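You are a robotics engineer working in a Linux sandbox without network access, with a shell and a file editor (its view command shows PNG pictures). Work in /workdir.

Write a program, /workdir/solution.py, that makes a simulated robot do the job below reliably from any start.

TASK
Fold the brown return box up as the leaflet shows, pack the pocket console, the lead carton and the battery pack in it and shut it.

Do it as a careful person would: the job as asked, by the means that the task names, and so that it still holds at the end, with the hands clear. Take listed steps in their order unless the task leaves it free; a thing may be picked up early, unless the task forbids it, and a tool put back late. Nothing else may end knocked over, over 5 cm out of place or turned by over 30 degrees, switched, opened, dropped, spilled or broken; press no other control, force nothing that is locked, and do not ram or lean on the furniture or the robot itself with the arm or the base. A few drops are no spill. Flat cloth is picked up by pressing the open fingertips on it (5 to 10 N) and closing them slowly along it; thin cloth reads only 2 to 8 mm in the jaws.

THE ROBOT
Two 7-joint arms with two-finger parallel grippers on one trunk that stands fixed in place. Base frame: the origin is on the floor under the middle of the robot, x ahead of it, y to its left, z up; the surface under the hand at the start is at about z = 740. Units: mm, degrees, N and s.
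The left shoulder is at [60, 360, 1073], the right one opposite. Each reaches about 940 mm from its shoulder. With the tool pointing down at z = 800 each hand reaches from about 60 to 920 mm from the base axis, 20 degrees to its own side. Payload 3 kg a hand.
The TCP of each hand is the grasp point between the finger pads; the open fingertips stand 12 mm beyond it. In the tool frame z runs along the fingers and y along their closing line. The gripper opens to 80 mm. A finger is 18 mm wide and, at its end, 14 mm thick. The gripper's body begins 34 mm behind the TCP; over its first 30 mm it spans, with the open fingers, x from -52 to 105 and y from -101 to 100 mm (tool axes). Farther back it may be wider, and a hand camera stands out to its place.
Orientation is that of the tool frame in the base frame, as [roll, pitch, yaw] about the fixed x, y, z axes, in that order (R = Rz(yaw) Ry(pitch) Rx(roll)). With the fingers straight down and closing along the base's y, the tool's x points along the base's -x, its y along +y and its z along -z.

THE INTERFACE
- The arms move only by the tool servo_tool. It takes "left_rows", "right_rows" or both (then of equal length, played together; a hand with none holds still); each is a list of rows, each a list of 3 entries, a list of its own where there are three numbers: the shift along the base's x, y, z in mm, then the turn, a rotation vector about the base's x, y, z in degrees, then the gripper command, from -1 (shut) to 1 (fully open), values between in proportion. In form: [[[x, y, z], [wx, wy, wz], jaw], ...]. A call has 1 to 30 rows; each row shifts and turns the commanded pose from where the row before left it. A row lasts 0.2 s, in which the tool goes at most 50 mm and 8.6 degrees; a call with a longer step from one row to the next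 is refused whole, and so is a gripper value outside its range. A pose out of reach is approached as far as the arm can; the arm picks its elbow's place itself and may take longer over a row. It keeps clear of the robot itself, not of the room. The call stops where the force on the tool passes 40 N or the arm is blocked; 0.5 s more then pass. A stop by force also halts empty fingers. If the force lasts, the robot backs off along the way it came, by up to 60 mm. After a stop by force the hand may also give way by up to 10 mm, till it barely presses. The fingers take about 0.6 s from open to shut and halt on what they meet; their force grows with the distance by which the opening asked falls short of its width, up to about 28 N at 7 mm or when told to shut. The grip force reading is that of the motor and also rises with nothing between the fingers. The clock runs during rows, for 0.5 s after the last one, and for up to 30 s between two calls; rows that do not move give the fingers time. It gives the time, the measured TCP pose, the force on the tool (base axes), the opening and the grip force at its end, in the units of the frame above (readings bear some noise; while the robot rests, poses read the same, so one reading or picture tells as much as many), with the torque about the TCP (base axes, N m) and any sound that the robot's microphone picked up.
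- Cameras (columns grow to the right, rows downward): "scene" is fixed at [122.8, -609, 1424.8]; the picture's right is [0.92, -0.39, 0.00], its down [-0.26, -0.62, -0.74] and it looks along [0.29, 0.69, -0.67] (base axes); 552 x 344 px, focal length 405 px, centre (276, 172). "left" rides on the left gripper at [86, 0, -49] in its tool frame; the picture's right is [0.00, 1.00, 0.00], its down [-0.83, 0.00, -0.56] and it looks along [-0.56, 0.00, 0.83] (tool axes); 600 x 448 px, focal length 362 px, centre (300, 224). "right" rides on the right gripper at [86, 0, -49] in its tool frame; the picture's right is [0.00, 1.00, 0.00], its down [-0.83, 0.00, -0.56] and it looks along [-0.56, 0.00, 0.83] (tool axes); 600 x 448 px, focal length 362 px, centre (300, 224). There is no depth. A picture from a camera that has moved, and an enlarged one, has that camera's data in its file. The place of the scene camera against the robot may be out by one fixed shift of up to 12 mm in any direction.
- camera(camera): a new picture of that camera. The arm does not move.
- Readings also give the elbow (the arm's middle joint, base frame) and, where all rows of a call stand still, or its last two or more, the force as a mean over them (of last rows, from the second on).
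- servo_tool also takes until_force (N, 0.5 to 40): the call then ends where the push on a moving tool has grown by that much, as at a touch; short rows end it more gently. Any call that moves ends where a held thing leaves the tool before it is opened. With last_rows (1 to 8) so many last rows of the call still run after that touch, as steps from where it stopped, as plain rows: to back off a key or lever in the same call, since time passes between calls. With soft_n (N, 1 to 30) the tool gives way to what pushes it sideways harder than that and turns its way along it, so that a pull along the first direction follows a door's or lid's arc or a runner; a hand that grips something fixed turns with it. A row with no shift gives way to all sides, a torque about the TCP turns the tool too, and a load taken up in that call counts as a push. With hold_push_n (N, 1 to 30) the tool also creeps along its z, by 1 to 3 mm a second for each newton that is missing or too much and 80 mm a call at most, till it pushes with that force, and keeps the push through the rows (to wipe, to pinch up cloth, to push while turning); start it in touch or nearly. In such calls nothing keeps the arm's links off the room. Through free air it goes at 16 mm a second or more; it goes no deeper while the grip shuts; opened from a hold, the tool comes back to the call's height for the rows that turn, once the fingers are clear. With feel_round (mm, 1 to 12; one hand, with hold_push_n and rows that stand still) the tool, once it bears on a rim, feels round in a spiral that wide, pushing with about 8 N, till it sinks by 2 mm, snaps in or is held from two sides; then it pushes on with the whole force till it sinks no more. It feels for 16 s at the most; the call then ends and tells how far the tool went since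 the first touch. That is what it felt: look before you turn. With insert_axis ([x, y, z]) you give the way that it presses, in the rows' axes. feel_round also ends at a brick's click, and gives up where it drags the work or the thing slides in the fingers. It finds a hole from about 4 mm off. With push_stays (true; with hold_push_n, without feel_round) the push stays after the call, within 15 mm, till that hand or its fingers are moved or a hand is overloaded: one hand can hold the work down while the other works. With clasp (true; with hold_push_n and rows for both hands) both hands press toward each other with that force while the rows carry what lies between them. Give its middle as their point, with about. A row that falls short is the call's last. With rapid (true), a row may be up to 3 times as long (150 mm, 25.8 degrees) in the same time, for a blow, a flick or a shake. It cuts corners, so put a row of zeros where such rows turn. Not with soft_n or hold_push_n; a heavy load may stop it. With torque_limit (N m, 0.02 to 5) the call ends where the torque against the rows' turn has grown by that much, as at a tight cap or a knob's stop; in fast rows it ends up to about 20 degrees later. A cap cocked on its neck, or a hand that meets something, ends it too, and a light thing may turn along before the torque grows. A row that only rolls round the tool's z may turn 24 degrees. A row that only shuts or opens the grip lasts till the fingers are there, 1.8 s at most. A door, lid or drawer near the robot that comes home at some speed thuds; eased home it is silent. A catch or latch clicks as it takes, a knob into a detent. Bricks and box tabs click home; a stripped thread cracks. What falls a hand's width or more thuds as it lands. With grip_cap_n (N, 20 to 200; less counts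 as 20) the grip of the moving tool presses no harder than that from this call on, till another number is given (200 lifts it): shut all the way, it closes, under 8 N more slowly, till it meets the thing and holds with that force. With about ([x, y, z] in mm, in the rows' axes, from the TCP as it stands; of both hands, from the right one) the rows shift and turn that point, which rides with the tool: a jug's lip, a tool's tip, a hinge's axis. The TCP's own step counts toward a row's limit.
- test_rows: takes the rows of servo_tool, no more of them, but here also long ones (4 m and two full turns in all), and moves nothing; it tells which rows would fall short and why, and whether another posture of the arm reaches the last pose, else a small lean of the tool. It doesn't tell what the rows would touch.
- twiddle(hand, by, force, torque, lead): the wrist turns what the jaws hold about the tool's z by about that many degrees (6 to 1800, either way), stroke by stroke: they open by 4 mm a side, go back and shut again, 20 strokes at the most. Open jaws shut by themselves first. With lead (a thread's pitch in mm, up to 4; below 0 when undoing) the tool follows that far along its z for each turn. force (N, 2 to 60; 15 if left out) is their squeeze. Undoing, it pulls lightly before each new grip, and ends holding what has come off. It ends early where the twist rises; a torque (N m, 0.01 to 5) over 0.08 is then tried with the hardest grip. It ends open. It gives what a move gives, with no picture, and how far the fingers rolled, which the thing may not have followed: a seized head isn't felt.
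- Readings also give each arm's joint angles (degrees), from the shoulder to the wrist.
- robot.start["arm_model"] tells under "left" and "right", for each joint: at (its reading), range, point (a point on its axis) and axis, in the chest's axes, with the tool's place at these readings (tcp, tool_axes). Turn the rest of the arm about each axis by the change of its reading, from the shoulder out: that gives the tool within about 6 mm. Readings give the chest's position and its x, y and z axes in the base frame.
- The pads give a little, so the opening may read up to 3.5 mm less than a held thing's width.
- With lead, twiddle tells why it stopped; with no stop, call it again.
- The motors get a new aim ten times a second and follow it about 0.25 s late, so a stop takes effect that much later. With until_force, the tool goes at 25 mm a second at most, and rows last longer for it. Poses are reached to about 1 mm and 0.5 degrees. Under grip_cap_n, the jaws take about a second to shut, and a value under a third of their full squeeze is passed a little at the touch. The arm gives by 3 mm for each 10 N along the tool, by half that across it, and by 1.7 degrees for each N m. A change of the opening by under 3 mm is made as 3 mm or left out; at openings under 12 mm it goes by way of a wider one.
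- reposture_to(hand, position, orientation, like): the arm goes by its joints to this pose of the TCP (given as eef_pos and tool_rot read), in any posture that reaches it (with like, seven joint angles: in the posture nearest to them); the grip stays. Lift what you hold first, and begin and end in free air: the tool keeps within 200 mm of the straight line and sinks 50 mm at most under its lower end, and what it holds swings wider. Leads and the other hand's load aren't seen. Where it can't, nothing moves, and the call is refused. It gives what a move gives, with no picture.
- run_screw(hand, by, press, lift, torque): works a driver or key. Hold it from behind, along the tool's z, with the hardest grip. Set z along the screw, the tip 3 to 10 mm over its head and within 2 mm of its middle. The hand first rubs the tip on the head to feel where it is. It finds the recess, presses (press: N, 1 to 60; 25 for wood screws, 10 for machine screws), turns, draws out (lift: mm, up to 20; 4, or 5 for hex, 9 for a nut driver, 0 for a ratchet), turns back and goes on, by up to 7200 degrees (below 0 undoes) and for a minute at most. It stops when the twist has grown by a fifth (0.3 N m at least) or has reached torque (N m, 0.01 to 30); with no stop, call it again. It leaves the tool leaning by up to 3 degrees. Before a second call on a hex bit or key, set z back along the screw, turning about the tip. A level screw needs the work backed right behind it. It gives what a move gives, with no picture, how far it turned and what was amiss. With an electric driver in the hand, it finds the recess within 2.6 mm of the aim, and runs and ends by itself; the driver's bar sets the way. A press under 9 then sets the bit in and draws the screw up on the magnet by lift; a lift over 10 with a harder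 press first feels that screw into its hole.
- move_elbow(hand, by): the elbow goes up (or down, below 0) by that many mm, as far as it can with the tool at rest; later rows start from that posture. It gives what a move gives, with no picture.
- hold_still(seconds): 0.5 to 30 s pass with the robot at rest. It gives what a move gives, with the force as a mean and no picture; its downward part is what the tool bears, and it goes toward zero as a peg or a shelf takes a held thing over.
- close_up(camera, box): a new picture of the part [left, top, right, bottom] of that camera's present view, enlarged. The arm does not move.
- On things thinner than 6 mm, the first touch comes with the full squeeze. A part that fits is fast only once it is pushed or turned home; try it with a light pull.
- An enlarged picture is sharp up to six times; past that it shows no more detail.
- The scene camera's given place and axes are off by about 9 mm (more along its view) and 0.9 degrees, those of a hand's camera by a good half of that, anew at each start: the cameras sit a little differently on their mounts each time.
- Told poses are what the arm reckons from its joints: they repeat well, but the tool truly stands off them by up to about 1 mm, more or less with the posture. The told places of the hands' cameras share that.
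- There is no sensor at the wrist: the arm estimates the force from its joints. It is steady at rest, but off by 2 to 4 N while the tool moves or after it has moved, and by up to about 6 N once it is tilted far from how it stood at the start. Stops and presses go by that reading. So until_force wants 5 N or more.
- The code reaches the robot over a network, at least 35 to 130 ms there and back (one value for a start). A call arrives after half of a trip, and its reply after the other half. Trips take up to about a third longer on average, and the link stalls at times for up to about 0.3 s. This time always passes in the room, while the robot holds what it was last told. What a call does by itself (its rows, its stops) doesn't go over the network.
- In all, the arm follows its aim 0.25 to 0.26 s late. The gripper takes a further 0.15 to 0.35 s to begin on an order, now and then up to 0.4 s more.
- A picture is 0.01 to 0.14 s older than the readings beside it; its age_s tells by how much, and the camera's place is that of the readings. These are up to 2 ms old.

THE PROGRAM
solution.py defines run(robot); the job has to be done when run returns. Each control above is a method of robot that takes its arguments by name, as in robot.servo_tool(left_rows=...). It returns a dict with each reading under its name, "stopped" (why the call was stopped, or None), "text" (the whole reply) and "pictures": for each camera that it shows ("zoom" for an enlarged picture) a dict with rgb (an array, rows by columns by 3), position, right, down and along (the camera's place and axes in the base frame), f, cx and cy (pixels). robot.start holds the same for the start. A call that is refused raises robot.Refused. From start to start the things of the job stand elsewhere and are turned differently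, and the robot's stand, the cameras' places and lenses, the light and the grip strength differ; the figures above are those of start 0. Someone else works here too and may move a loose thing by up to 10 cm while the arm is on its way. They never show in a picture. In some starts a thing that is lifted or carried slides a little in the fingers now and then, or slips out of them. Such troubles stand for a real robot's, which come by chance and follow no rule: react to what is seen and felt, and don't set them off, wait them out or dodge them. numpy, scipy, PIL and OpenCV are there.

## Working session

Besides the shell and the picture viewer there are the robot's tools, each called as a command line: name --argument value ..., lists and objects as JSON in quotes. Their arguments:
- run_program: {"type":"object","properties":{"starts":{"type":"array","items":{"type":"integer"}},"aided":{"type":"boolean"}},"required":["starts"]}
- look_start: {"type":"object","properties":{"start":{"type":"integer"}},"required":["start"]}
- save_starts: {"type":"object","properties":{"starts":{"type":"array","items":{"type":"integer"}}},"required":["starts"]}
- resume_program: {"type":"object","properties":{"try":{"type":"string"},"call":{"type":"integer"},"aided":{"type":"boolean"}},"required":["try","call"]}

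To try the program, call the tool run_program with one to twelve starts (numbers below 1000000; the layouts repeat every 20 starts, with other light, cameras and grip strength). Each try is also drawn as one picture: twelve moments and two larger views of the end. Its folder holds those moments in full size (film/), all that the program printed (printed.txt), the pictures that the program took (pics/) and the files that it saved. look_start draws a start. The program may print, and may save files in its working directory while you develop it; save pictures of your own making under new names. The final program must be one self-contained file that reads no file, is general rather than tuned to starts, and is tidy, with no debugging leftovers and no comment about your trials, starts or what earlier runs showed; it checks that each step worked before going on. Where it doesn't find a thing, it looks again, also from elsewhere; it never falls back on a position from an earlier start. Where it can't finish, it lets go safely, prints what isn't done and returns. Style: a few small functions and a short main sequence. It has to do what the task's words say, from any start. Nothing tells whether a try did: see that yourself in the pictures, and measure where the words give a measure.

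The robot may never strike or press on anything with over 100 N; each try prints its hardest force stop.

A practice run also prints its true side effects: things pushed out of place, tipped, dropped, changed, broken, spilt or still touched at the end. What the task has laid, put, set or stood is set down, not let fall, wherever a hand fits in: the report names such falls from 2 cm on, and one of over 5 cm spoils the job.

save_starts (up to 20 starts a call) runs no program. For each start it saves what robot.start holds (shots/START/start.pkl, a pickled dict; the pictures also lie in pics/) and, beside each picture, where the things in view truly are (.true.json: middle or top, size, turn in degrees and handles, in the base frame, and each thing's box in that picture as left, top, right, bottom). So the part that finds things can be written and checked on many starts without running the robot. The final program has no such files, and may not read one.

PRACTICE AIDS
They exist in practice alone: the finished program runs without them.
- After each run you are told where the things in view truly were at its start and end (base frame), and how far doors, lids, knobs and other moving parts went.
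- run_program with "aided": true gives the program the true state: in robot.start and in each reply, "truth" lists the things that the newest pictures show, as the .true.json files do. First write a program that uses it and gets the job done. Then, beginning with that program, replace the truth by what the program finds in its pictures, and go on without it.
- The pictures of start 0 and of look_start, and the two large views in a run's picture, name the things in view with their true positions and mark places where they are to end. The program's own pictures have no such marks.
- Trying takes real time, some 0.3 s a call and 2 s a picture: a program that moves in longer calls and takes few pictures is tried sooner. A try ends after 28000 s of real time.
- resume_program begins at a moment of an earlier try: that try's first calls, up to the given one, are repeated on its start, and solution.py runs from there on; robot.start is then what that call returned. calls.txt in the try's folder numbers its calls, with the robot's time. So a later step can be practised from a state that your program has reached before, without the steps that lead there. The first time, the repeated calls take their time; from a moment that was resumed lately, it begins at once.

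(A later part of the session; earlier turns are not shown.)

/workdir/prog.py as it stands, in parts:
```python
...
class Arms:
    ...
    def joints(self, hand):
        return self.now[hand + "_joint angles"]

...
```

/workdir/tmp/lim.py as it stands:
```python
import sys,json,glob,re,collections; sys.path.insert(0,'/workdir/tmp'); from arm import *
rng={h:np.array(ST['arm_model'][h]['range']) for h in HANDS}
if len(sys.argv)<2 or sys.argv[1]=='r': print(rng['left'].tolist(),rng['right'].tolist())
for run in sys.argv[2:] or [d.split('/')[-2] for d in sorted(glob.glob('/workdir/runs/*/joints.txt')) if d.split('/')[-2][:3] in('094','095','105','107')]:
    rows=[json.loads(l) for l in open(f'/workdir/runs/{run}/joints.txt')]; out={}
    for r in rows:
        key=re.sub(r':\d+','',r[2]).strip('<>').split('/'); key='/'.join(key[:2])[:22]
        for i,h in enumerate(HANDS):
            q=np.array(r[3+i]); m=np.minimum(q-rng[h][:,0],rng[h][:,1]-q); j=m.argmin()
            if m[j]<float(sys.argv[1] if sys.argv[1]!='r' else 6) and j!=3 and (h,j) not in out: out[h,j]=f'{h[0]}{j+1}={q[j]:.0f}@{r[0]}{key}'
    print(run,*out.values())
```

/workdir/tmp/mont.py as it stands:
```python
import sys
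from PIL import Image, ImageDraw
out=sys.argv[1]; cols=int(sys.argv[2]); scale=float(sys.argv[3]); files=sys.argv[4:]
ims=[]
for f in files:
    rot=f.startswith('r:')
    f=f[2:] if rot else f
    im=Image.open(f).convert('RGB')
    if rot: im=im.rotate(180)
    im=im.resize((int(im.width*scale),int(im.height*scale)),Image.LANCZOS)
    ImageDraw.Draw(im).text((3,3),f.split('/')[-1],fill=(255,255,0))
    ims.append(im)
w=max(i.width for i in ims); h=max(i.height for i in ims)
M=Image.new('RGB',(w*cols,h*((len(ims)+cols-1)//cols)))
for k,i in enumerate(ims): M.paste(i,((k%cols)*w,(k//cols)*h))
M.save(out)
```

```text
truly, at the end (base frame, mm): brown return box middle [436.0, 172.0, 742.0], turned 3.0 degrees; brown return box inside top [436.0, 173.0, 743.0], turned 3.0 degrees; brown return box wall top middle [440.0, 98.0, 792.0], turned to 95.0 degrees (shut 90.0, open 0.0); brown return box lid middle [436.0, 179.0, 790.0], turned to 94.1 degrees (shut 90.0, open 0.0); brown return box front wall middle [440.0, 95.0, 767.0], turned to 89.4 degrees (shut 90.0, open 0.0); brown return box inner wall middle [439.0, 102.0, 767.0], turned to 84.2 degrees (shut 90.0, open 0.0); brown return box lid flap middle [439.0, 106.0, 767.0], turned to 85.6 degrees (shut 90.0, open 0.0); brown return box back wall middle [432.0, 249.0, 767.0], turned to 87.6 degrees (shut 90.0, open 0.0); brown return box left lid wing middle [344.0, 172.0, 771.0], turned to 91.6 degrees (shut 90.0, open 0.0); brown return box right lid wing middle [528.0, 180.0, 771.0], turned to 90.0 degrees (shut 90.0, open 0.0); brown return box left side middle [340.0, 167.0, 767.0], turned to 89.8 degrees (shut 90.0, open 0.0); brown return box right side middle [532.0, 176.0, 767.0], turned to 90.0 degrees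 (shut 90.0, open 0.0); brown return box right front ear middle [564.0, 93.0, 767.0], turned to -67.8 degrees (shut 90.0, open 0.0); order board middle [444.0, -224.0, 744.0], turned 61.0 degrees; box leaflet middle [798.0, 67.0, 873.0], turned -110.0 degrees
truly, parts that move: brown return box right side turns from 90 (shut) to 0 (open) degrees: 0 at the start, 0 to 154.3 on the way, 90 at the end; brown return box right back ear turns from 90 (shut) to 0 (open) degrees: 0 at the start, -54.9 to 145.1 on the way, 89.5 at the end; brown return box back wall turns from 90 (shut) to 0 (open) degrees: -0 at the start, -1.1 to 91.1 on the way, 87.6 at the end; brown return box right front ear turns from 90 (shut) to 0 (open) degrees: -0 at the start, -67.8 to -0 on the way, -67.8 at the end; brown return box front wall turns from 90 (shut) to 0 (open) degrees: -0 at the start, -0.3 to 90.6 on the way, 89.4 at the end; brown return box right lid wing turns from 90 (shut) to 0 (open) degrees: 0 at the start, 0 to 160.4 on the way, 90 at the end; brown return box lid turns from 90 (shut) to 0 (open) degrees: 0 at the start, -0.4 to 94.1 on the way, 94.1 at the end; brown return box wall top turns from 90 (shut) to 0 (open) degrees: -0 at the start, -0.1 to 95 on the way, 95 at the end

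start 73: the program ran to its end; ended at 927 s after 445 calls; force stops 0; side effects: none; picture: runs/118_start73/film.png
truly, at the start (base frame, mm): brown return box middle [461.0, 250.0, 741.0], turned 5.0 degrees; pocket console middle [452.0, -111.0, 757.0], turned -144.0 degrees; brown return box inside top [460.0, 252.0, 743.0], turned 5.0 degrees; lead carton middle [501.0, -187.0, 758.0], turned -151.0 degrees; battery pack middle [547.0, -258.0, 756.0], turned -141.0 degrees; brown return box right side middle [582.0, 260.0, 741.0], turned to 0.0 degrees (shut 90.0, open 0.0); brown return box right back ear middle [574.0, 362.0, 741.0], turned to 0.0 degrees (shut 90.0, open 0.0); brown return box right front ear middle [591.0, 158.0, 741.0], turned to -0.0 degrees (shut 90.0, open 0.0); box leaflet middle [842.0, 175.0, 873.0], turned -80.0 degrees; brown return box right lid wing middle [555.0, 461.0, 741.0], turned to 0.0 degrees (shut 90.0, open 0.0); brown return box back wall middle [452.0, 352.0, 741.0], turned to -0.0 degrees (shut 90.0, open 0.0); order board middle [496.0, -179.0, 744.0], turned -147.0 degrees; brown return box front wall middle [469.0, 148.0, 741.0], turned to -0.0 degrees (shut 90.0, open 0.0); brown return box wall top middle [472.0, 119.0, 741.0], turned to -0.0 degrees (shut 90.0, open 0.0); brown return box lid middle [444.0, 449.0, 741.0], turned to 0.0 degrees (shut 90.0, open 0.0); brown return box inner wall middle [474.0, 91.0, 741.0], turned to -0.0 degrees (shut 90.0, open 0.0)
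truly, at the end (base frame, mm): brown return box inside top [437.0, 171.0, 743.0], turned 4.0 degrees; brown return box wall top middle [443.0, 96.0, 792.0], turned to 92.5 degrees (shut 90.0, open 0.0); brown return box lid middle [437.0, 176.0, 790.0], turned to 94.5 degrees (shut 90.0, open 0.0); brown return box front wall middle [443.0, 93.0, 767.0], turned to 89.4 degrees (shut 90.0, open 0.0); brown return box inner wall middle [443.0, 100.0, 767.0], turned to 86.7 degrees (shut 90.0, open 0.0); brown return box lid flap middle [442.0, 104.0, 766.0], turned to 85.3 degrees (shut 90.0, open 0.0); brown return box back wall middle [432.0, 247.0, 767.0], turned to 87.7 degrees (shut 90.0, open 0.0); order board middle [495.0, -178.0, 744.0], turned -147.0 degrees; brown return box left lid wing middle [346.0, 167.0, 770.0], turned to 90.4 degrees (shut 90.0, open 0.0); brown return box right lid wing middle [529.0, 181.0, 770.0], turned to 89.9 degrees (shut 90.0, open 0.0); brown return box left side middle [341.0, 162.0, 767.0], turned to 89.6 degrees (shut 90.0, open 0.0); brown return box right side middle [534.0, 176.0, 767.0], turned to 89.6 degrees (shut 90.0, open 0.0); yellow cloth middle [749.0, -263.0, 766.0], its own corners [[750.0, -281.0, 741.0], [741.0, -158.0, 741.0], [727.0, -343.0, 755.0], [770.0, -377.0, 741.0]], 20% lying open
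truly, parts that move: brown return box right side turns from 90 (shut) to 0 (open) degrees: 0 at the start, 0 to 154.2 on the way, 89.6 at the end; brown return box right back ear turns from 90 (shut) to 0 (open) degrees: 0 at the start, -55.5 to 144.7 on the way, 89.5 at the end; brown return box right front ear turns from 90 (shut) to 0 (open) degrees: -0 at the start, -56.9 to 144.8 on the way, 89.6 at the end; brown return box right lid wing turns from 90 (shut) to 0 (open) degrees: 0 at the start, 0 to 159.4 on the way, 89.9 at the end; brown return box back wall turns from 90 (shut) to 0 (open) degrees: -0 at the start, -1.5 to 90.5 on the way, 87.7 at the end; brown return box front wall turns from 90 (shut) to 0 (open) degrees: -0 at the start, -0.2 to 90.6 on the way, 89.4 at the end; brown return box wall top turns from 90 (shut) to 0 (open) degrees: -0 at the start, -0.1 to 92.5 on the way, 92.5 at the end; brown return box lid turns from 90 (shut) to 0 (open) degrees: 0 at the start, -0.1 to 94.5 on the way, 94.5 at the end

start 75: the program ran to its end; ended at 978 s after 456 calls; force stops 1, the hardest at 40 N; side effects: none; picture: runs/118_start75/film.png
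truly, at the start (base frame, mm): brown return box middle [538.0, 144.0, 741.0], turned -20.0 degrees; pocket console middle [462.0, -156.0, 757.0], turned -109.0 degrees; brown return box inside top [539.0, 145.0, 743.0], turned -20.0 degrees; lead carton middle [545.0, -189.0, 758.0], turned -116.0 degrees; battery pack middle [624.0, -221.0, 756.0], turned -106.0 degrees; brown return box left side middle [424.0, 186.0, 741.0], turned to 0.0 degrees (shut 90.0, open 0.0); brown return box front wall middle [503.0, 48.0, 741.0], turned to -0.0 degrees (shut 90.0, open 0.0); brown return box back wall middle [573.0, 240.0, 741.0], turned to -0.0 degrees (shut 90.0, open 0.0); brown return box wall top middle [493.0, 21.0, 741.0], turned to -0.0 degrees (shut 90.0, open 0.0); brown return box left front ear middle [388.0, 90.0, 741.0], turned to -0.0 degrees (shut 90.0, open 0.0); brown return box left back ear middle [459.0, 281.0, 741.0], turned to 0.0 degrees (shut 90.0, open 0.0); brown return box right side middle [653.0, 102.0, 741.0], turned to 0.0 degrees (shut 90.0, open 0.0); brown return box inner wall middle [483.0, -6.0, 741.0], turned to -0.0 degrees (shut 90.0, open 0.0); brown return box right front ear middle [617.0, 5.0, 741.0], turned to -0.0 degrees (shut 90.0, open 0.0); brown return box right back ear middle [688.0, 197.0, 741.0], turned to 0.0 degrees (shut 90.0, open 0.0); order board middle [536.0, -186.0, 744.0], turned -112.0 degrees
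truly, at the end (base frame, mm): brown return box middle [502.0, 127.0, 741.0], turned 5.0 degrees; brown return box inside top [502.0, 129.0, 743.0], turned 5.0 degrees; brown return box wall top middle [508.0, 54.0, 792.0], turned to 92.2 degrees (shut 90.0, open 0.0); brown return box lid middle [501.0, 134.0, 791.0], turned to 93.8 degrees (shut 90.0, open 0.0); brown return box front wall middle [509.0, 50.0, 767.0], turned to 89.4 degrees (shut 90.0, open 0.0); order board middle [536.0, -186.0, 744.0], turned -112.0 degrees; brown return box inner wall middle [508.0, 58.0, 767.0], turned to 87.0 degrees (shut 90.0, open 0.0); brown return box lid flap middle [508.0, 62.0, 768.0], turned to 86.0 degrees (shut 90.0, open 0.0); brown return box back wall middle [495.0, 204.0, 767.0], turned to 87.6 degrees (shut 90.0, open 0.0); brown return box left lid wing middle [410.0, 123.0, 771.0], turned to 90.2 degrees (shut 90.0, open 0.0); brown return box right lid wing middle [593.0, 139.0, 771.0], turned to 89.9 degrees (shut 90.0, open 0.0); brown return box left side middle [406.0, 118.0, 767.0], turned to 89.5 degrees (shut 90.0, open 0.0); brown return box right side middle [598.0, 135.0, 767.0], turned to 89.5 degrees (shut 90.0, open 0.0); box leaflet middle [845.0, 230.0, 873.0], turned -90.0 degrees
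truly, parts that move: brown return box left side turns from 90 (shut) to 0 (open) degrees: 0 at the start, 0 to 147.3 on the way, 89.5 at the end; brown return box front wall turns from 90 (shut) to 0 (open) degrees: -0 at the start, -0.1 to 90.6 on the way, 89.4 at the end; brown return box back wall turns from 90 (shut) to 0 (open) degrees: -0 at the start, -1 to 90.5 on the way, 87.6 at the end; brown return box wall top turns from 90 (shut) to 0 (open) degrees: -0 at the start, -0.1 to 93.6 on the way, 92.2 at the end; brown return box left front ear turns from 90 (shut) to 0 (open) degrees: -0 at the start, -26.2 to 145.4 on the way, 89.6 at the end; brown return box left back ear turns from 90 (shut) to 0 (open) degrees: 0 at the start, -26.5 to 144.9 on the way, 89.4 at the end; brown return box right side turns from 90 (shut) to 0 (open) degrees: 0 at the start, 0 to 154 on the way, 89.5 at the end; brown return box inner wall turns from 90 (shut) to 0 (open) degrees: -0 at the start, -0 to 109.6 on the way, 87 at the end

start 78: the program ran to its end; ended at 960 s after 468 calls; force stops 1, the hardest at 40 N; side effects: none; picture: runs/118_start78/film.png
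truly, at the start (base frame, mm): brown return box middle [536.0, 205.0, 741.0], turned 4.0 degrees; pocket console middle [670.0, -245.0, 757.0], turned 60.0 degrees; brown return box inside top [536.0, 207.0, 743.0], turned 4.0 degrees; lead carton middle [594.0, -196.0, 758.0], turned 53.0 degrees; battery pack middle [523.0, -150.0, 756.0], turned 63.0 degrees; brown return box back wall middle [528.0, 307.0, 741.0], turned to -0.0 degrees (shut 90.0, open 0.0); brown return box left back ear middle [407.0, 298.0, 741.0], turned to 0.0 degrees (shut 90.0, open 0.0); brown return box lid middle [521.0, 404.0, 741.0], turned to 0.0 degrees (shut 90.0, open 0.0); brown return box left side middle [414.0, 196.0, 741.0], turned to -0.0 degrees (shut 90.0, open 0.0); brown return box right back ear middle [650.0, 316.0, 741.0], turned to 0.0 degrees (shut 90.0, open 0.0); brown return box left lid wing middle [410.0, 399.0, 741.0], turned to 0.0 degrees (shut 90.0, open 0.0); order board middle [603.0, -202.0, 744.0], turned 57.0 degrees; brown return box right side middle [658.0, 214.0, 741.0], turned to 0.0 degrees (shut 90.0, open 0.0); brown return box right lid wing middle [632.0, 415.0, 741.0], turned to 0.0 degrees (shut 90.0, open 0.0); brown return box front wall middle [543.0, 103.0, 741.0], turned to -0.0 degrees (shut 90.0, open 0.0); brown return box left front ear middle [422.0, 94.0, 741.0], turned to -0.0 degrees (shut 90.0, open 0.0)
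truly, at the end (base frame, mm): brown return box inside top [530.0, 97.0, 743.0], turned 5.0 degrees; brown return box wall top middle [537.0, 22.0, 793.0], turned to 89.9 degrees (shut 90.0, open 0.0); brown return box lid middle [530.0, 103.0, 790.0], turned to 94.6 degrees (shut 90.0, open 0.0); brown return box front wall middle [538.0, 19.0, 767.0], turned to 89.4 degrees (shut 90.0, open 0.0); brown return box inner wall middle [537.0, 26.0, 767.0], turned to 89.3 degrees (shut 90.0, open 0.0); order board middle [603.0, -202.0, 744.0], turned 57.0 degrees; brown return box lid flap middle [537.0, 31.0, 766.0], turned to 85.1 degrees (shut 90.0, open 0.0); brown return box back wall middle [524.0, 173.0, 767.0], turned to 87.7 degrees (shut 90.0, open 0.0); brown return box left lid wing middle [439.0, 92.0, 770.0], turned to 91.0 degrees (shut 90.0, open 0.0); brown return box right lid wing middle [622.0, 109.0, 770.0], turned to 90.2 degrees (shut 90.0, open 0.0); brown return box left side middle [435.0, 87.0, 767.0], turned to 90.0 degrees (shut 90.0, open 0.0); brown return box right side middle [627.0, 104.0, 767.0], turned to 89.6 degrees (shut 90.0, open 0.0)
truly, parts that move: brown return box back wall turns from 90 (shut) to 0 (open) degrees: -0 at the start, -1.4 to 90.5 on the way, 87.7 at the end; brown return box left back ear turns from 90 (shut) to 0 (open) degrees: 0 at the start, -22.6 to 145.1 on the way, 89.5 at the end; brown return box lid turns from 90 (shut) to 0 (open) degrees: 0 at the start, -0.1 to 94.6 on the way, 94.6 at the end; brown return box left side turns from 90 (shut) to 0 (open) degrees: -0 at the start, -0 to 145.9 on the way, 90 at the end; brown return box right back ear turns from 90 (shut) to 0 (open) degrees: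 0 at the start, -52.3 to 144.4 on the way, 89.5 at the end; brown return box left lid wing turns from 90 (shut) to 0 (open) degrees: 0 at the start, -0.1 to 155.8 on the way, 91 at the end; brown return box right side turns from 90 (shut) to 0 (open) degrees: 0 at the start, 0 to 152.9 on the way, 89.6 at the end; brown return box right lid wing turns from 90 (shut) to 0 (open) degrees: 0 at the start, 0 to 158.6 on the way, 90.2 at the end

start 79: the program ran to its end; ended at 925 s after 453 calls; force stops 0; side effects: none; picture: runs/118_start79/film.png
truly, at the start (base frame, mm): brown return box middle [512.0, 194.0, 741.0], turned -27.0 degrees; pocket console middle [424.0, -169.0, 757.0], turned -64.0 degrees; brown return box inside top [513.0, 196.0, 743.0], turned -27.0 degrees; lead carton middle [507.0, -133.0, 758.0], turned -71.0 degrees; battery pack middle [585.0, -99.0, 756.0], turned -61.0 degrees; brown return box left back ear middle [449.0, 340.0, 741.0], turned to 0.0 degrees (shut 90.0, open 0.0); brown return box back wall middle [558.0, 286.0, 741.0], turned to -0.0 degrees (shut 90.0, open 0.0); brown return box left side middle [403.0, 249.0, 741.0], turned to 0.0 degrees (shut 90.0, open 0.0); order board middle [497.0, -137.0, 744.0], turned -67.0 degrees; brown return box left lid wing middle [503.0, 425.0, 741.0], turned to 0.0 degrees (shut 90.0, open 0.0); brown return box lid middle [601.0, 373.0, 741.0], turned to 0.0 degrees (shut 90.0, open 0.0); brown return box left front ear middle [357.0, 157.0, 741.0], turned to -0.0 degrees (shut 90.0, open 0.0); brown return box front wall middle [467.0, 103.0, 741.0], turned to -0.0 degrees (shut 90.0, open 0.0); brown return box right back ear middle [667.0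, 231.0, 741.0], turned to 0.0 degrees (shut 90.0, open 0.0); brown return box right side middle [622.0, 140.0, 741.0], turned to 0.0 degrees (shut 90.0, open 0.0); brown return box wall top middle [454.0, 77.0, 741.0], turned to -0.0 degrees (shut 90.0, open 0.0)
truly, at the end (base frame, mm): brown return box middle [488.0, 130.0, 741.0], turned 5.0 degrees; brown return box inside top [488.0, 131.0, 743.0], turned 5.0 degrees; brown return box wall top middle [494.0, 56.0, 793.0], turned to 90.3 degrees (shut 90.0, open 0.0); order board middle [498.0, -137.0, 744.0], turned -67.0 degrees; brown return box lid middle [487.0, 137.0, 790.0], turned to 94.1 degrees (shut 90.0, open 0.0); brown return box front wall middle [494.0, 53.0, 767.0], turned to 89.4 degrees (shut 90.0, open 0.0); brown return box inner wall middle [494.0, 60.0, 767.0], turned to 88.9 degrees (shut 90.0, open 0.0); brown return box lid flap middle [493.0, 65.0, 767.0], turned to 85.6 degrees (shut 90.0, open 0.0); brown return box back wall middle [481.0, 207.0, 767.0], turned to 87.6 degrees (shut 90.0, open 0.0); brown return box left lid wing middle [396.0, 127.0, 771.0], turned to 91.5 degrees (shut 90.0, open 0.0); brown return box right lid wing middle [579.0, 142.0, 771.0], turned to 90.2 degrees (shut 90.0, open 0.0); brown return box left side middle [392.0, 122.0, 767.0], turned to 89.5 degrees (shut 90.0, open 0.0); brown return box right side middle [584.0, 138.0, 767.0], turned to 89.5 degrees (shut 90.0, open 0.0); yellow cloth middle [799.0, -263.0, 766.0], its own corners [[800.0, -281.0, 741.0], [791.0, -158.0, 741.0], [777.0, -343.0, 755.0], [820.0, -377.0, 741.0]], 20% lying open; box leaflet middle [885.0, 104.0, 873.0], turned -92.0 degrees
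truly, parts that move: brown return box left back ear turns from 90 (shut) to 0 (open) degrees: 0 at the start, -24.4 to 144.7 on the way, 89.5 at the end; brown return box back wall turns from 90 (shut) to 0 (open) degrees: -0 at the start, -2 to 90.5 on the way, 87.6 at the end; brown return box left side turns from 90 (shut) to 0 (open) degrees: 0 at the start, 0 to 146.6 on the way, 89.5 at the end; brown return box left lid wing turns from 90 (shut) to 0 (open) degrees: 0 at the start, 0 to 156.7 on the way, 91.5 at the end; brown return box lid turns from 90 (shut) to 0 (open) degrees: 0 at the start, -0.1 to 94.1 on the way, 94.1 at the end; brown return box left front ear turns from 90 (shut) to 0 (open) degrees: -0 at the start, -24.1 to 144.5 on the way, 89.6 at the end; brown return box front wall turns from 90 (shut) to 0 (open) degrees: -0 at the start, -0.2 to 90.6 on the way, 89.4 at the end; brown return box right back ear turns from 90 (shut) to 0 (open) degrees: 0 at the start, -55.9 to 145.4 on the way, 89.5 at the end
```

```bash
cd /workdir && ./lb 10; python3 tmp/lim.py 5 runs/118_* 2>&1 | tail -12
```

```text
#### 118_start64 0 22 30 107 162 224 233 260 346 370 429 470 
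 #137 r:JOLT42 <fold_ear:806>
PRINT Looking again: a move was stopped: stopped in row 1 (right hand): the force on the tool pa
 #384 MOVED  console (1,4,0)
#470 fs=90(82) top=92(88) inner=88(92) back=88 lid=94(111) flap=85
#### 118_start67 0 20 45 123 164 230 240 269 360 383 438 469 
#469 top=93(88) inner=86(92) back=88 lid=94(90) flap=85
#### 118_start68 0 20 38 117 155 219 229 260 349 373 432 461 
#461 back=88 lid=94(108) flap=86
#### 118_start69 0 19 35 116 155 220 229 259 343 367 427 460 
 #73 r:JOLT40 <pry_up:718>
#460 back=88 lid=94(108) flap=85
#### 118_start71 0 19 48 127 166 227 237 267 360 384 444 475 
 #410 MOVED d carton (-53,12,0)
#475 back=88 lid=94(106) flap=86
#### 118_start72 0 23 47 126 173 236 245 275 365 390 448 484 
 #158 r:JOLT42 <fold_ear:810>
PRINT Looking again: a move was stopped: stopped in row 4 (right hand): the force on the tool pa
#395 err[ 0.4  3.4 -0. ] 
#414 err[0.6 3.4 0. ] 
#432 err[0.5 3.3 0.1] 
#448 err[0.6 3.6 0.1] 
 #467 MOVED d carton (0,4,0)
 #467 MOVED ery pack (0,5,0)
#484 fs=90(84) back=88 lid=94(79) flap=86
#### 118_start73 0 21 30 107 146 210 220 248 331 354 413 445 
#445 top=92(88) inner=87(92) back=88 lid=94(110) flap=85
#### 118_start75 0 21 38 116 154 215 224 255 344 367 424 456 
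 #180 l:JOLT40 <roll_strip:868>
#456 top=92(88) inner=87(92) back=88 lid=94(108) flap=86
#### 118_start78 0 20 30 128 168 231 242 272 358 380 437 468 
 #199 l:JOLT40 <roll_strip:874>
 #403 MOVED d carton (51,-42,0)
#468 back=88 lid=95(121) flap=85
#### 118_start79 0 21 29 106 147 213 222 252 335 359 420 453 
#453 back=88 lid=94(110) flap=86
Traceback (most recent call last):
  File "/workdir/tmp/lim.py", line 5, in <module>
    rows=[json.loads(l) for l in open(f'/workdir/runs/{run}/joints.txt')]; out={}
                                 ~~~~^^^^^^^^^^^^^^^^^^^^^^^^^^^^^^^^^^^
FileNotFoundError: [Errno 2] No such file or directory: '/workdir/runs/runs/118_start64/joints.txt'
```

```bash
cd /workdir && sed -n 792,835p prog.py; sed -n '/^== 2/,/^== 5/p' runs/118_start72/log.txt | cut -c1-200; sed -n '/^== 3/,/^== 4/p' runs/118_start64/log.txt | cut -c1-200; python3 - <<'E'
import json
for run,a,b in (('118_start72',146,173),('118_start64',128,140)):
  for l in open(f'/workdir/runs/{run}/joints.txt'):
    r=json.loads(l)
    if a<=r[0]<=b: print(r[0],r[1][:4],r[2],[round(x) for x in r[4]],[round(x) for x in r[6]])
E
cat > tmp/picsat.py <<'E'
import sys,glob
d='/workdir/runs/'+sys.argv[1]; a,b=map(int,sys.argv[2:4])
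cams=[int(l.split()[0]) for l in open(d+'/calls.txt') if l.split()[0].isdigit() and l.split()[-1]=='camera']
files=[f for f in sorted(glob.glob(d+'/pics/*.png')) if '/000_' not in f]
print(*[f for c,f in zip(cams,files) if a<=c<=b])
E
python3 tmp/mont.py tmp/m.png 3 0.8 $(python3 tmp/picsat.py 118_start72 140 174)
```

```text
def fold_ear(job, hand, name):
    """Takes an ear from above, twists it far inward and leaves it square to its side wall."""
    side, end = (1 if "far" in name else -1), (1 if "back" in name else -1)
    cos, sin = unit(job.box[name.split()[0] + " side"])
    up, inward = np.array([side * cos, 0, sin]), np.array([-side * sin, 0, cos])

    def at(angle, gap=0):
        along = np.array([0, end * unit(angle)[0], 0]) + unit(angle)[1] * inward
        ahead = -along if name == "near back ear" else along
        R = np.column_stack([ahead, np.cross(-up, ahead), -up])
        return Pose(np.array([side * 96.5, end * 73, 1.5]) + 36.5 * up + 45 * along, R, gap)

    start = max(job.box.get(name, 0), 15)
    job.arms.travel(height=90, **{hand: at(start, 80)})
    if job.arms.grip(hand, 0) < 1:
        job.arms.grip(hand, 80)
        raise Trouble(f"the {name} is not in the jaws")
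    job.arms.go(hand, *map(at, np.linspace(start, 145, 10)))
    job.arms.wait(4)
    job.arms.go(hand, *map(at, np.linspace(145, 86, 5)))
    job.arms.grip(hand, 24)
    job.box[name] = 84


def fold_ears(job):
    for hand, end, sides, spot in (("left", "back", ("far", "near"), (0, -155, tool(-90), 60)),
                                   ("right", "front", ("near", "far"), (0, 200, LEANING["left"]))):
        names = [f"{side} {end} ear" for side in sides]
        for attempt in range(4):
            open_ears = [name for name in names if job.box.get(name, 0) < 50]
            if not open_ears:
                break
            with recovering(job):
                pin(job, OTHER[hand], *spot, force=12)
                for name in open_ears:
                    fold_ear(job, hand, name)
            job.look("near side", "far side", *names)
            job.box.update({name: min(job.box[name], 86) for name in names})
        else:
            raise Trouble(f"the {end} ears are not folded in")


STRIP = ("front", "top", "inner")
== 2 fold the sides up from call 47
#67 ns=31
#91 ns=18 fs=34
#109 fs=91
#126 ns=87
== 3 fold the ears in from call 126
#146 
 #158 r:JOLT42 <fold_ear:810>
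PRINT Looking again: a move was stopped: stopped in row 4 (right hand): the force on the tool pa
#173 (457,293,-13) F39 fs=83
== 4 fold the front wall from call 173
#190 top=30(9)
#236 ns=90 fs=77(84) front=89(86) top=93(88) inner=86(92)
== 5 make room for the lid from call 236
== 3 fold the ears in from call 107
#127 
 #137 r:JOLT42 <fold_ear:806>
PRINT Looking again: a move was stopped: stopped in row 1 (right hand): the force on the tool pa
#148 fs=80
#162 
== 4 fold the front wall from call 162
147 serv <pin:673> [41, 13, 6, 120, 8, 38, -39] [168, -255, 1363]
148 serv <pin:674> [41, 13, 6, 120, 8, 38, -39] [168, -255, 1363]
149 serv <fold_ear:806> [52, 37, 4, 113, -8, 29, -39] [213, -154, 1275]
150 serv <fold_ear:807> [52, 37, 4, 113, -8, 29, -39] [213, -154, 1275]
151 serv <fold_ear:810> [34, 52, 28, 92, -34, 44, -153] [280, -162, 1210]
152 hold <fold_ear:811/wait:307> [34, 52, 28, 92, -34, 44, -153] [281, -162, 1210]
153 serv <fold_ear:812> [38, 45, 18, 100, -24, 37, -102] [263, -166, 1240]
154 serv <fold_ear:813> [38, 45, 18, 100, -24, 37, -102] [263, -166, 1240]
155 serv <fold_ear:806> [45, 50, -1, 86, -1, 42, -26] [272, -153, 1211]
156 serv <fold_ear:806> [45, 50, -1, 86, -1, 42, -26] [272, -153, 1211]
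157 serv <fold_ear:807> [43, 51, 0, 84, 0, 44, -28] [276, -156, 1209]
158 serv <fold_ear:810> [44, 50, -1, 86, 1, 43, -22] [273, -156, 1213]
159 serv <let_go:1224> [44, 50, 0, 86, 1, 43, -22] [274, -157, 1213]
160 serv <let_go:1225/rise:290> [44, 40, 0, 86, 0, 53, -21] [252, -176, 1263]
161 serv <let_go:1230> [38, 26, -1, 106, 1, 46, -28] [229, -229, 1320]
162 serv <let_go:1224> [38, 26, -1, 106, 1, 47, -28] [229, -228, 1319]
163 serv <let_go:1225/rise:290> [38, 26, -1, 106, 1, 47, -28] [229, -228, 1319]
164 serv <let_go:1230> [38, 26, -1, 106, 1, 47, -28] [229, -228, 1319]
165 serv <look:527> [38, 26, -1, 106, 1, 47, -28] [229, -228, 1319]
166 serv <look:527> [39, 13, 8, 120, 6, 38, -38] [171, -255, 1362]
167 serv <look:527> [39, 13, 8, 120, 7, 38, -39] [170, -256, 1363]
170 serv <look:527> [39, 13, 8, 120, 7, 38, -39] [170, -256, 1363]
171 serv <look:527> [46, 12, 9, 123, 2, 35, -19] [151, -248, 1366]
128 serv <pin:673> [41, 12, 16, 123, -1, 35, -13] [153, -250, 1366]
129 serv <pin:674> [41, 12, 16, 123, -1, 35, -13] [153, -250, 1366]
130 serv <fold_ear:806> [52, 41, 13, 107, -19, 34, -13] [211, -138, 1259]
131 serv <fold_ear:807> [52, 41, 12, 107, -19, 34, -12] [211, -138, 1260]
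132 serv <fold_ear:810> [38, 58, 34, 83, -41, 51, -135] [270, -134, 1180]
133 hold <fold_ear:811/wait:307> [38, 58, 34, 83, -41, 51, -135] [270, -134, 1180]
134 serv <fold_ear:812> [40, 50, 25, 94, -32, 43, -80] [257, -146, 1221]
135 serv <fold_ear:813> [40, 50, 25, 94, -32, 42, -80] [257, -146, 1221]
136 serv <fold_ear:806> [44, 46, 6, 94, -13, 39, -1] [257, -154, 1232]
137 serv <fold_ear:806> [44, 46, 6, 94, -13, 38, -1] [258, -154, 1232]
138 serv <let_go:1224> [44, 46, 7, 94, -13, 39, -2] [259, -156, 1232]
139 serv <let_go:1225/rise:290> [42, 35, 9, 96, -11, 49, -3] [234, -184, 1286]
140 serv <let_go:1230> [36, 19, 10, 118, -9, 42, -8] [197, -242, 1345]
```

View /workdir/tmp/m.png

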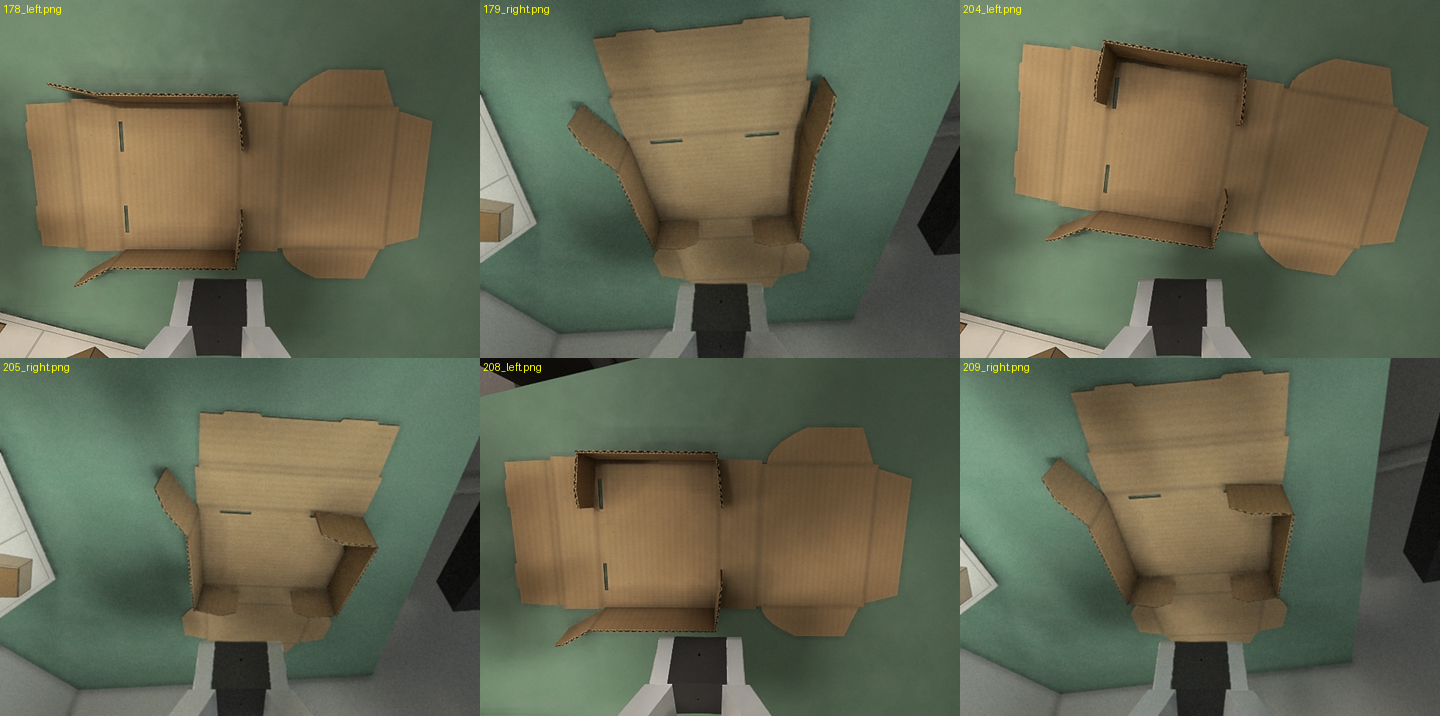

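```bash
cd /workdir; wc -l src/*.py; cat src/a_geometry.py src/b_arms.py
```

```text
  125 src/a_geometry.py
  184 src/b_arms.py
  173 src/c_seeing.py
  192 src/d_job.py
  318 src/e_folding.py
  210 src/f_packing.py
   55 src/g_main.py
 1257 total
"""Folds the brown return box, packs the console, the carton and the battery in it and shuts it.

Lengths are in mm, angles in degrees. The box frame has its origin on the table under the middle of
the base: u runs along the front wall, away from the robot, v towards the lid and z up.
"""
from collections import namedtuple
from contextlib import contextmanager, suppress

import cv2
import numpy as np
from scipy import ndimage, optimize
from scipy.spatial.transform import Rotation

TABLE = 740.0
WRIST = 207.0  # from the TCP back to the wrist
HANDS = ("left", "right")
SIDE = {"left": 1, "right": -1}
OTHER = {"left": "right", "right": "left"}
Pose = namedtuple("Pose", "p R gap")


class Trouble(Exception):
    """A step did not work."""


# ---------------------------------------------------------------- geometry

def unit(angle):
    return np.array([np.cos(np.radians(angle)), np.sin(np.radians(angle))])


def turn(vector):
    return cv2.Rodrigues(np.radians(np.asarray(vector, float)))[0]


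def turn_between(start, end):
    return Rotation.from_matrix(end @ start.T).as_rotvec(degrees=True)


def wrap(angle, period=360):
    return (angle + period / 2) % period - period / 2


def tool(heading=180, lean=0, roll=0):
    """Fingers down, camera towards heading; the hand leans away from the camera and rolls sideways."""
    return turn([0, 0, heading]) @ turn([roll, 0, 0]) @ turn([0, -lean, 0]) @ np.diag([1.0, -1, -1])


def put(point, R, gap, part=(0, 0, 12)):
    """The pose that brings a part of the hand (in tool axes; the fingertips' middle) to a point."""
    return Pose(np.asarray(point, float) - R @ np.asarray(part, float), R, gap)


def shifted(pose, by=(0, 0, 0), gap=None):
    return Pose(pose.p + by, pose.R, pose.gap if gap is None else gap)


def raised(pose, height):
    return shifted(pose, (0, 0, max(height - pose.p[2], 0)))


def to_base(place, points):
    """Points of a frame on the table at place (x, y, yaw), in the base frame."""
    return np.asarray(points, float) @ turn([0, 0, place[2]]).T + [place[0], place[1], TABLE]


def to_frame(place, points):
    return (np.asarray(points, float) - [place[0], place[1], TABLE]) @ turn([0, 0, place[2]])


def block(xs, ys, zs):
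    return np.array([[(x, y, z) for x, y in ((xs[0], ys[0]), (xs[1], ys[0]), (xs[1], ys[1]), (xs[0], ys[1]))]
                     for z in zs], float)


# ---------------------------------------------------------------- the box

def strip(half, v0, v1, end=None):
    return [(-half, v0), (half, v0), (end or half, v1), (-(end or half), v1)]


def make_panels():
    """Name -> (parent, a point of the crease, its axis, outline on the flat blank)."""
    panels = {
        "base": (None, (0, 0), (1, 0), strip(96.5, -76.5, 76.5)),
        "front": ("base", (0, -76.5), (-1, 0), strip(98, -76.5, -127.5)),
        "top": ("front", (0, -127.5), (-1, 0), strip(94, -127.5, -134.5)),
        "inner": ("top", (0, -134.5), (-1, 0), strip(94, -134.5, -183, 91.5)),
        "back": ("base", (0, 76.5), (1, 0), strip(96.5, 76.5, 127.5)),
        "lid": ("back", (0, 127.5), (1, 0), strip(93, 127.5, 270.5)),
        "flap": ("lid", (0, 270.5), (1, 0), strip(87.5, 270.5, 314.5, 75.5)),
    }
    for name, s in (("near", -1), ("far", 1)):
        def mirrored(points, t=1):
            return [(s * u, t * v) for u, v in points]
        panels[name + " tab"] = ("inner", (0, -183), (-1, 0), mirrored([(36, -183), (71, -183), (71, -186), (36, -186)]))
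        panels[name + " side"] = ("base", (s * 96.5, 0), (0, -s), mirrored([(96.5, -73), (148, -73), (148, 73), (96.5, 73)]))
        panels[name + " wing"] = ("lid", (s * 91.5, 0), (0, -s), mirrored(
            [(91.5, 133), (103, 137), (116, 148), (135.5, 181), (135.5, 249), (91.5, 265.5)]))
        for end, t in (("front", -1), ("back", 1)):
            panels[f"{name} {end} ear"] = (name + " side", (0, t * 73), (t, 0), mirrored(
                [(99, 73), (146, 73), (146, 113), (136, 132.7), (99, 132.7)], t))
    return panels


PANELS = make_panels()
PLACE = ("x", "y", "yaw")


def place_of(state):
    return np.array([state[key] for key in PLACE])


def box_solids(state):
    """Both faces of every panel in the base frame, for a state of place and crease angles."""
    frames, solids = {None: (np.eye(3), np.zeros(3))}, []
    for name, (parent, point, axis, outline) in PANELS.items():
        R, shift = frames[parent]
        own, pivot = turn(np.array([*axis, 0]) * state.get(name, 0)), np.array([*point, 1.5])
        frames[name] = R, shift = R @ own, R @ (pivot - own @ pivot) + shift
        faces = np.array([[(u, v, z) for u, v in outline] for z in (0, 3)])
        solids.append(to_base(place_of(state), faces @ R.T + shift))
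    return solids


# ---------------------------------------------------------------- the arms

class Arms:
    """Moves the hands through poses that are given in a frame on the table (self.place)."""

    def __init__(self, robot):
        self.robot, self.now, self.heard = robot, robot.start, ""
        self.place = np.zeros(3)
        self.aim = {hand: self.measured(hand) for hand in HANDS}
        self.shoulders = {hand: np.add(self.now["arm_model"][hand]["point"][0], self.now["chest position"]) for hand in HANDS}

    def measured(self, hand):
        R = Rotation.from_euler("xyz", self.now[hand + "_tool_rot"], degrees=True).as_matrix()
        return Pose(np.array(self.now[hand + "_eef_pos"], float), R, self.opening(hand))

    def opening(self, hand):
        return self.now[hand + "_opening"]

    def joints(self, hand):
        return self.now[hand + "_joint angles"]

    def local(self, pose):
        return Pose(to_frame(self.place, pose.p), turn([0, 0, -self.place[2]]) @ pose.R, pose.gap)

    def world(self, pose):
        return Pose(to_base(self.place, pose.p), turn([0, 0, self.place[2]]) @ pose.R, pose.gap)

    def at(self, hand):
        return self.local(self.measured(hand))

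    def aimed(self, hand):
        return self.local(self.aim[hand])

    def force(self, hand):
        return np.array(self.now[hand + "_force"]) @ turn([0, 0, self.place[2]])

    def note(self, reply):
        self.now = reply
        self.heard += str(reply.get("heard") or "")

    def resync(self, hand):
        self.aim[hand] = self.measured(hand)._replace(gap=self.aim[hand].gap)

    def steps(self, hand, path, mm, deg):
        """The path, cut into base frame poses that lie a row apart."""
        last, poses = self.aim[hand], []
        for goal in map(self.world, path):
            shift, spin = goal.p - last.p, turn_between(last.R, goal.R)
            count = int(max(np.linalg.norm(shift) / mm, np.linalg.norm(spin) / deg)) + 1
            poses += [Pose(last.p + shift * k, turn(spin * k) @ last.R, goal.gap) for k in np.arange(1, count + 1) / count]
            last = goal
        return poses

    def rows(self, hand, poses):
        rows = []
        for pose in poses:
            last, self.aim[hand] = self.aim[hand], pose
            rows.append([(pose.p - last.p).tolist(), turn_between(last.R, pose.R).tolist(),
                         float(np.clip(pose.gap / 40 - 1, -1, 1))])
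        return rows

    def move(self, mm=40, deg=8, left=(), right=(), carrying=False, **options):
        """Plays the hands' paths together. False if a touch that was asked for ended them.

        Slow work in touch goes on after a jolt, such as a fingertip gets as it skims the table."""
        jolts = 2 if mm < 7 and "until_force" not in options else 0
        paths = {hand: self.steps(hand, path, mm, deg) for hand, path in zip(HANDS, (left, right)) if len(path)}
        while any(paths.values()):
            count = min(30, max(map(len, paths.values())))
            parts = {hand: (poses + (poses[-1:] or [self.aim[hand]]) * count)[:count] for hand, poses in paths.items()}
            self.note(self.robot.servo_tool(**{hand + "_rows": self.rows(hand, parts[hand]) for hand in parts}, **options))
            stop = self.now["stopped"]
            if stop and (not carrying if "held thing" in stop else jolts > 0):
                paths, jolts = self.remainder(paths, parts), jolts - 1
                continue
            short = [hand for hand in parts if f"{hand} hand out of reach" in self.now["text"]]
            for hand in HANDS if stop else short:
                self.resync(hand)
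            if stop and "until_force" in options:
                return False
            if stop or short:
                raise Trouble(f"a move was stopped: {stop}" if stop else f"the {short[0]} hand fell short")
            paths = {hand: poses[count:] for hand, poses in paths.items()}
        return True

    def remainder(self, paths, parts):
        """What is left of the paths after a jolt, or card that sprang out of the jaws, has ended a call."""
        done = np.argmin(sum(np.linalg.norm([pose.p - self.measured(hand).p for pose in parts[hand]], axis=1)
                             for hand in parts))
        rest = {hand: paths.get(hand, [])[done:] or [self.aim[hand]] for hand in HANDS}
        for hand in HANDS:
            self.resync(hand)
        return {hand: self.steps(hand, [self.local(poses[0])], 2, 4) + poses[1:] for hand, poses in rest.items()}

    def go(self, hand, *path, **options):
        return self.move(**{hand: path}, **options)

    def travel(self, height=115, carrying=False, **goals):
        """Up to a height, across and down to the goals. A hand turns on its own side of the other,
        and comes nearer only when the other has left."""
        paths = {}
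        for hand in set(HANDS) - set(goals):
            self.give_way(hand, goals[OTHER[hand]])
        for hand, goal in goals.items():
            start, end = raised(self.aimed(hand), height), raised(goal, height)
            spin, side = np.linalg.norm(turn_between(start.R, end.R)), SIDE[hand]
            paths[hand] = [start, end, goal]
            if spin > 40:
                fence = side * self.aimed(OTHER[hand]).p[1] + 270
                if len(goals) == 2:
                    fence = (fence + side * start.p[1]) / 2
                spot = (start.p + end.p) / 2
                spot[1] = side * max(side * spot[1], fence)
                spot[0] += max(450 - to_base(self.place, spot)[0], 0)
                turns = [start.R] * int(side * start.p[1] < fence) + [tool()] * int(spin > 140) + [end.R]
                paths[hand][1:1] = [Pose(spot, R, end.gap) for R in turns]
        if len(goals) == 2:
            inward = {hand: SIDE[hand] * (path[-3].p[1] - path[-1].p[1]) > 0 for hand, path in paths.items()}
            self.move(**{hand: path[:-1 - inward[hand]] for hand, path in paths.items()})
            paths = {hand: path[-2:] for hand, path in paths.items()}
        for path in paths.values():  # short rows, for a soft landing
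            path[-1:] = [shifted(path[-1], (0, 0, over)) for over in (60, 45, 30, 15) if path[-1].p[2] + over < height] + path[-1:] * 2
        self.move(carrying=carrying, **paths)
        for hand in goals:
            self.lift_elbow(hand)
        self.trim(carrying, **goals)

    def trim(self, carrying=False, **goals):
        """Touches shift the robot's commanded pose a little; in free air this takes the error out."""
        for hand in goals:
            self.resync(hand)
        off = {hand: [goal] for hand, goal in goals.items() if np.linalg.norm(goal.p - self.at(hand).p) > 1}
        self.move(carrying=carrying, **off)

    def give_way(self, hand, goal):
        """Moves an idle hand aside from the other's goal."""
        idle, side = self.aimed(hand), SIDE[hand]
        lack = min(side * goal.p[1] + 290, 430) - side * idle.p[1]
        if idle.p[2] > 150 and lack > 0:
            self.go(hand, shifted(idle, (0, side * lack, 0)))

    def lift_elbow(self, hand, slack=70):
        """Raises an elbow that has swung out sideways, towards a wall or the other arm."""
        pose, shoulder = self.measured(hand), self.shoulders[hand]
        reach, elbow = (pose.p - WRIST * pose.R[:, 2] - shoulder)[:2], (self.now[hand + "_elbow"] - shoulder)[:2]
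        if abs(reach[0] * elbow[1] - reach[1] * elbow[0]) > slack * np.linalg.norm(reach):
            with suppress(self.robot.Refused):
                self.note(self.robot.move_elbow(hand=hand, by=150))

    def untwist(self, hand):
        """Brings an arm whose joints have wound up back to a plain posture; the hand is in free air."""
        first, _, third, _, fifth = self.joints(hand)[:5]
        if abs(third) > 25 or abs(fifth) > 135:
            pose = self.aim[hand]
            with suppress(self.robot.Refused):
                self.note(self.robot.reposture_to(
                    hand=hand, position=pose.p.tolist(), like=[float(np.clip(first + third, -30, 70)), 10, 0, 130, 0, 50, 20],
                    orientation=Rotation.from_matrix(pose.R).as_euler("xyz", degrees=True).tolist()))
                self.resync(hand)

    def rise(self, hand, height):
        """Takes a hand straight up; with a wrist at its stop that goes only bit by bit."""
        for _ in range(15):
            with suppress(Trouble):
                self.go(hand, raised(self.aimed(hand), height), mm=15)
            if self.now["stopped"] or self.at(hand).p[2] > height - 5:
                return

    def press(self, hand, pose, force, mm=3):
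        """Aims ever deeper under a pose that just touches, till the hand bears down with this force."""
        idle = self.force(hand)[2]
        for depth in (6, 8, 11, 14, 17):
            self.go(hand, shifted(pose, (0, 0, -depth)), mm=mm)
            if self.force(hand)[2] - idle > force:
                return

    def grip(self, hand, gap, **options):
        self.go(hand, shifted(self.aimed(hand), gap=gap), mm=5, **options)
        return self.opening(hand)

    def wait(self, seconds):
        self.note(self.robot.hold_still(seconds=seconds))
```

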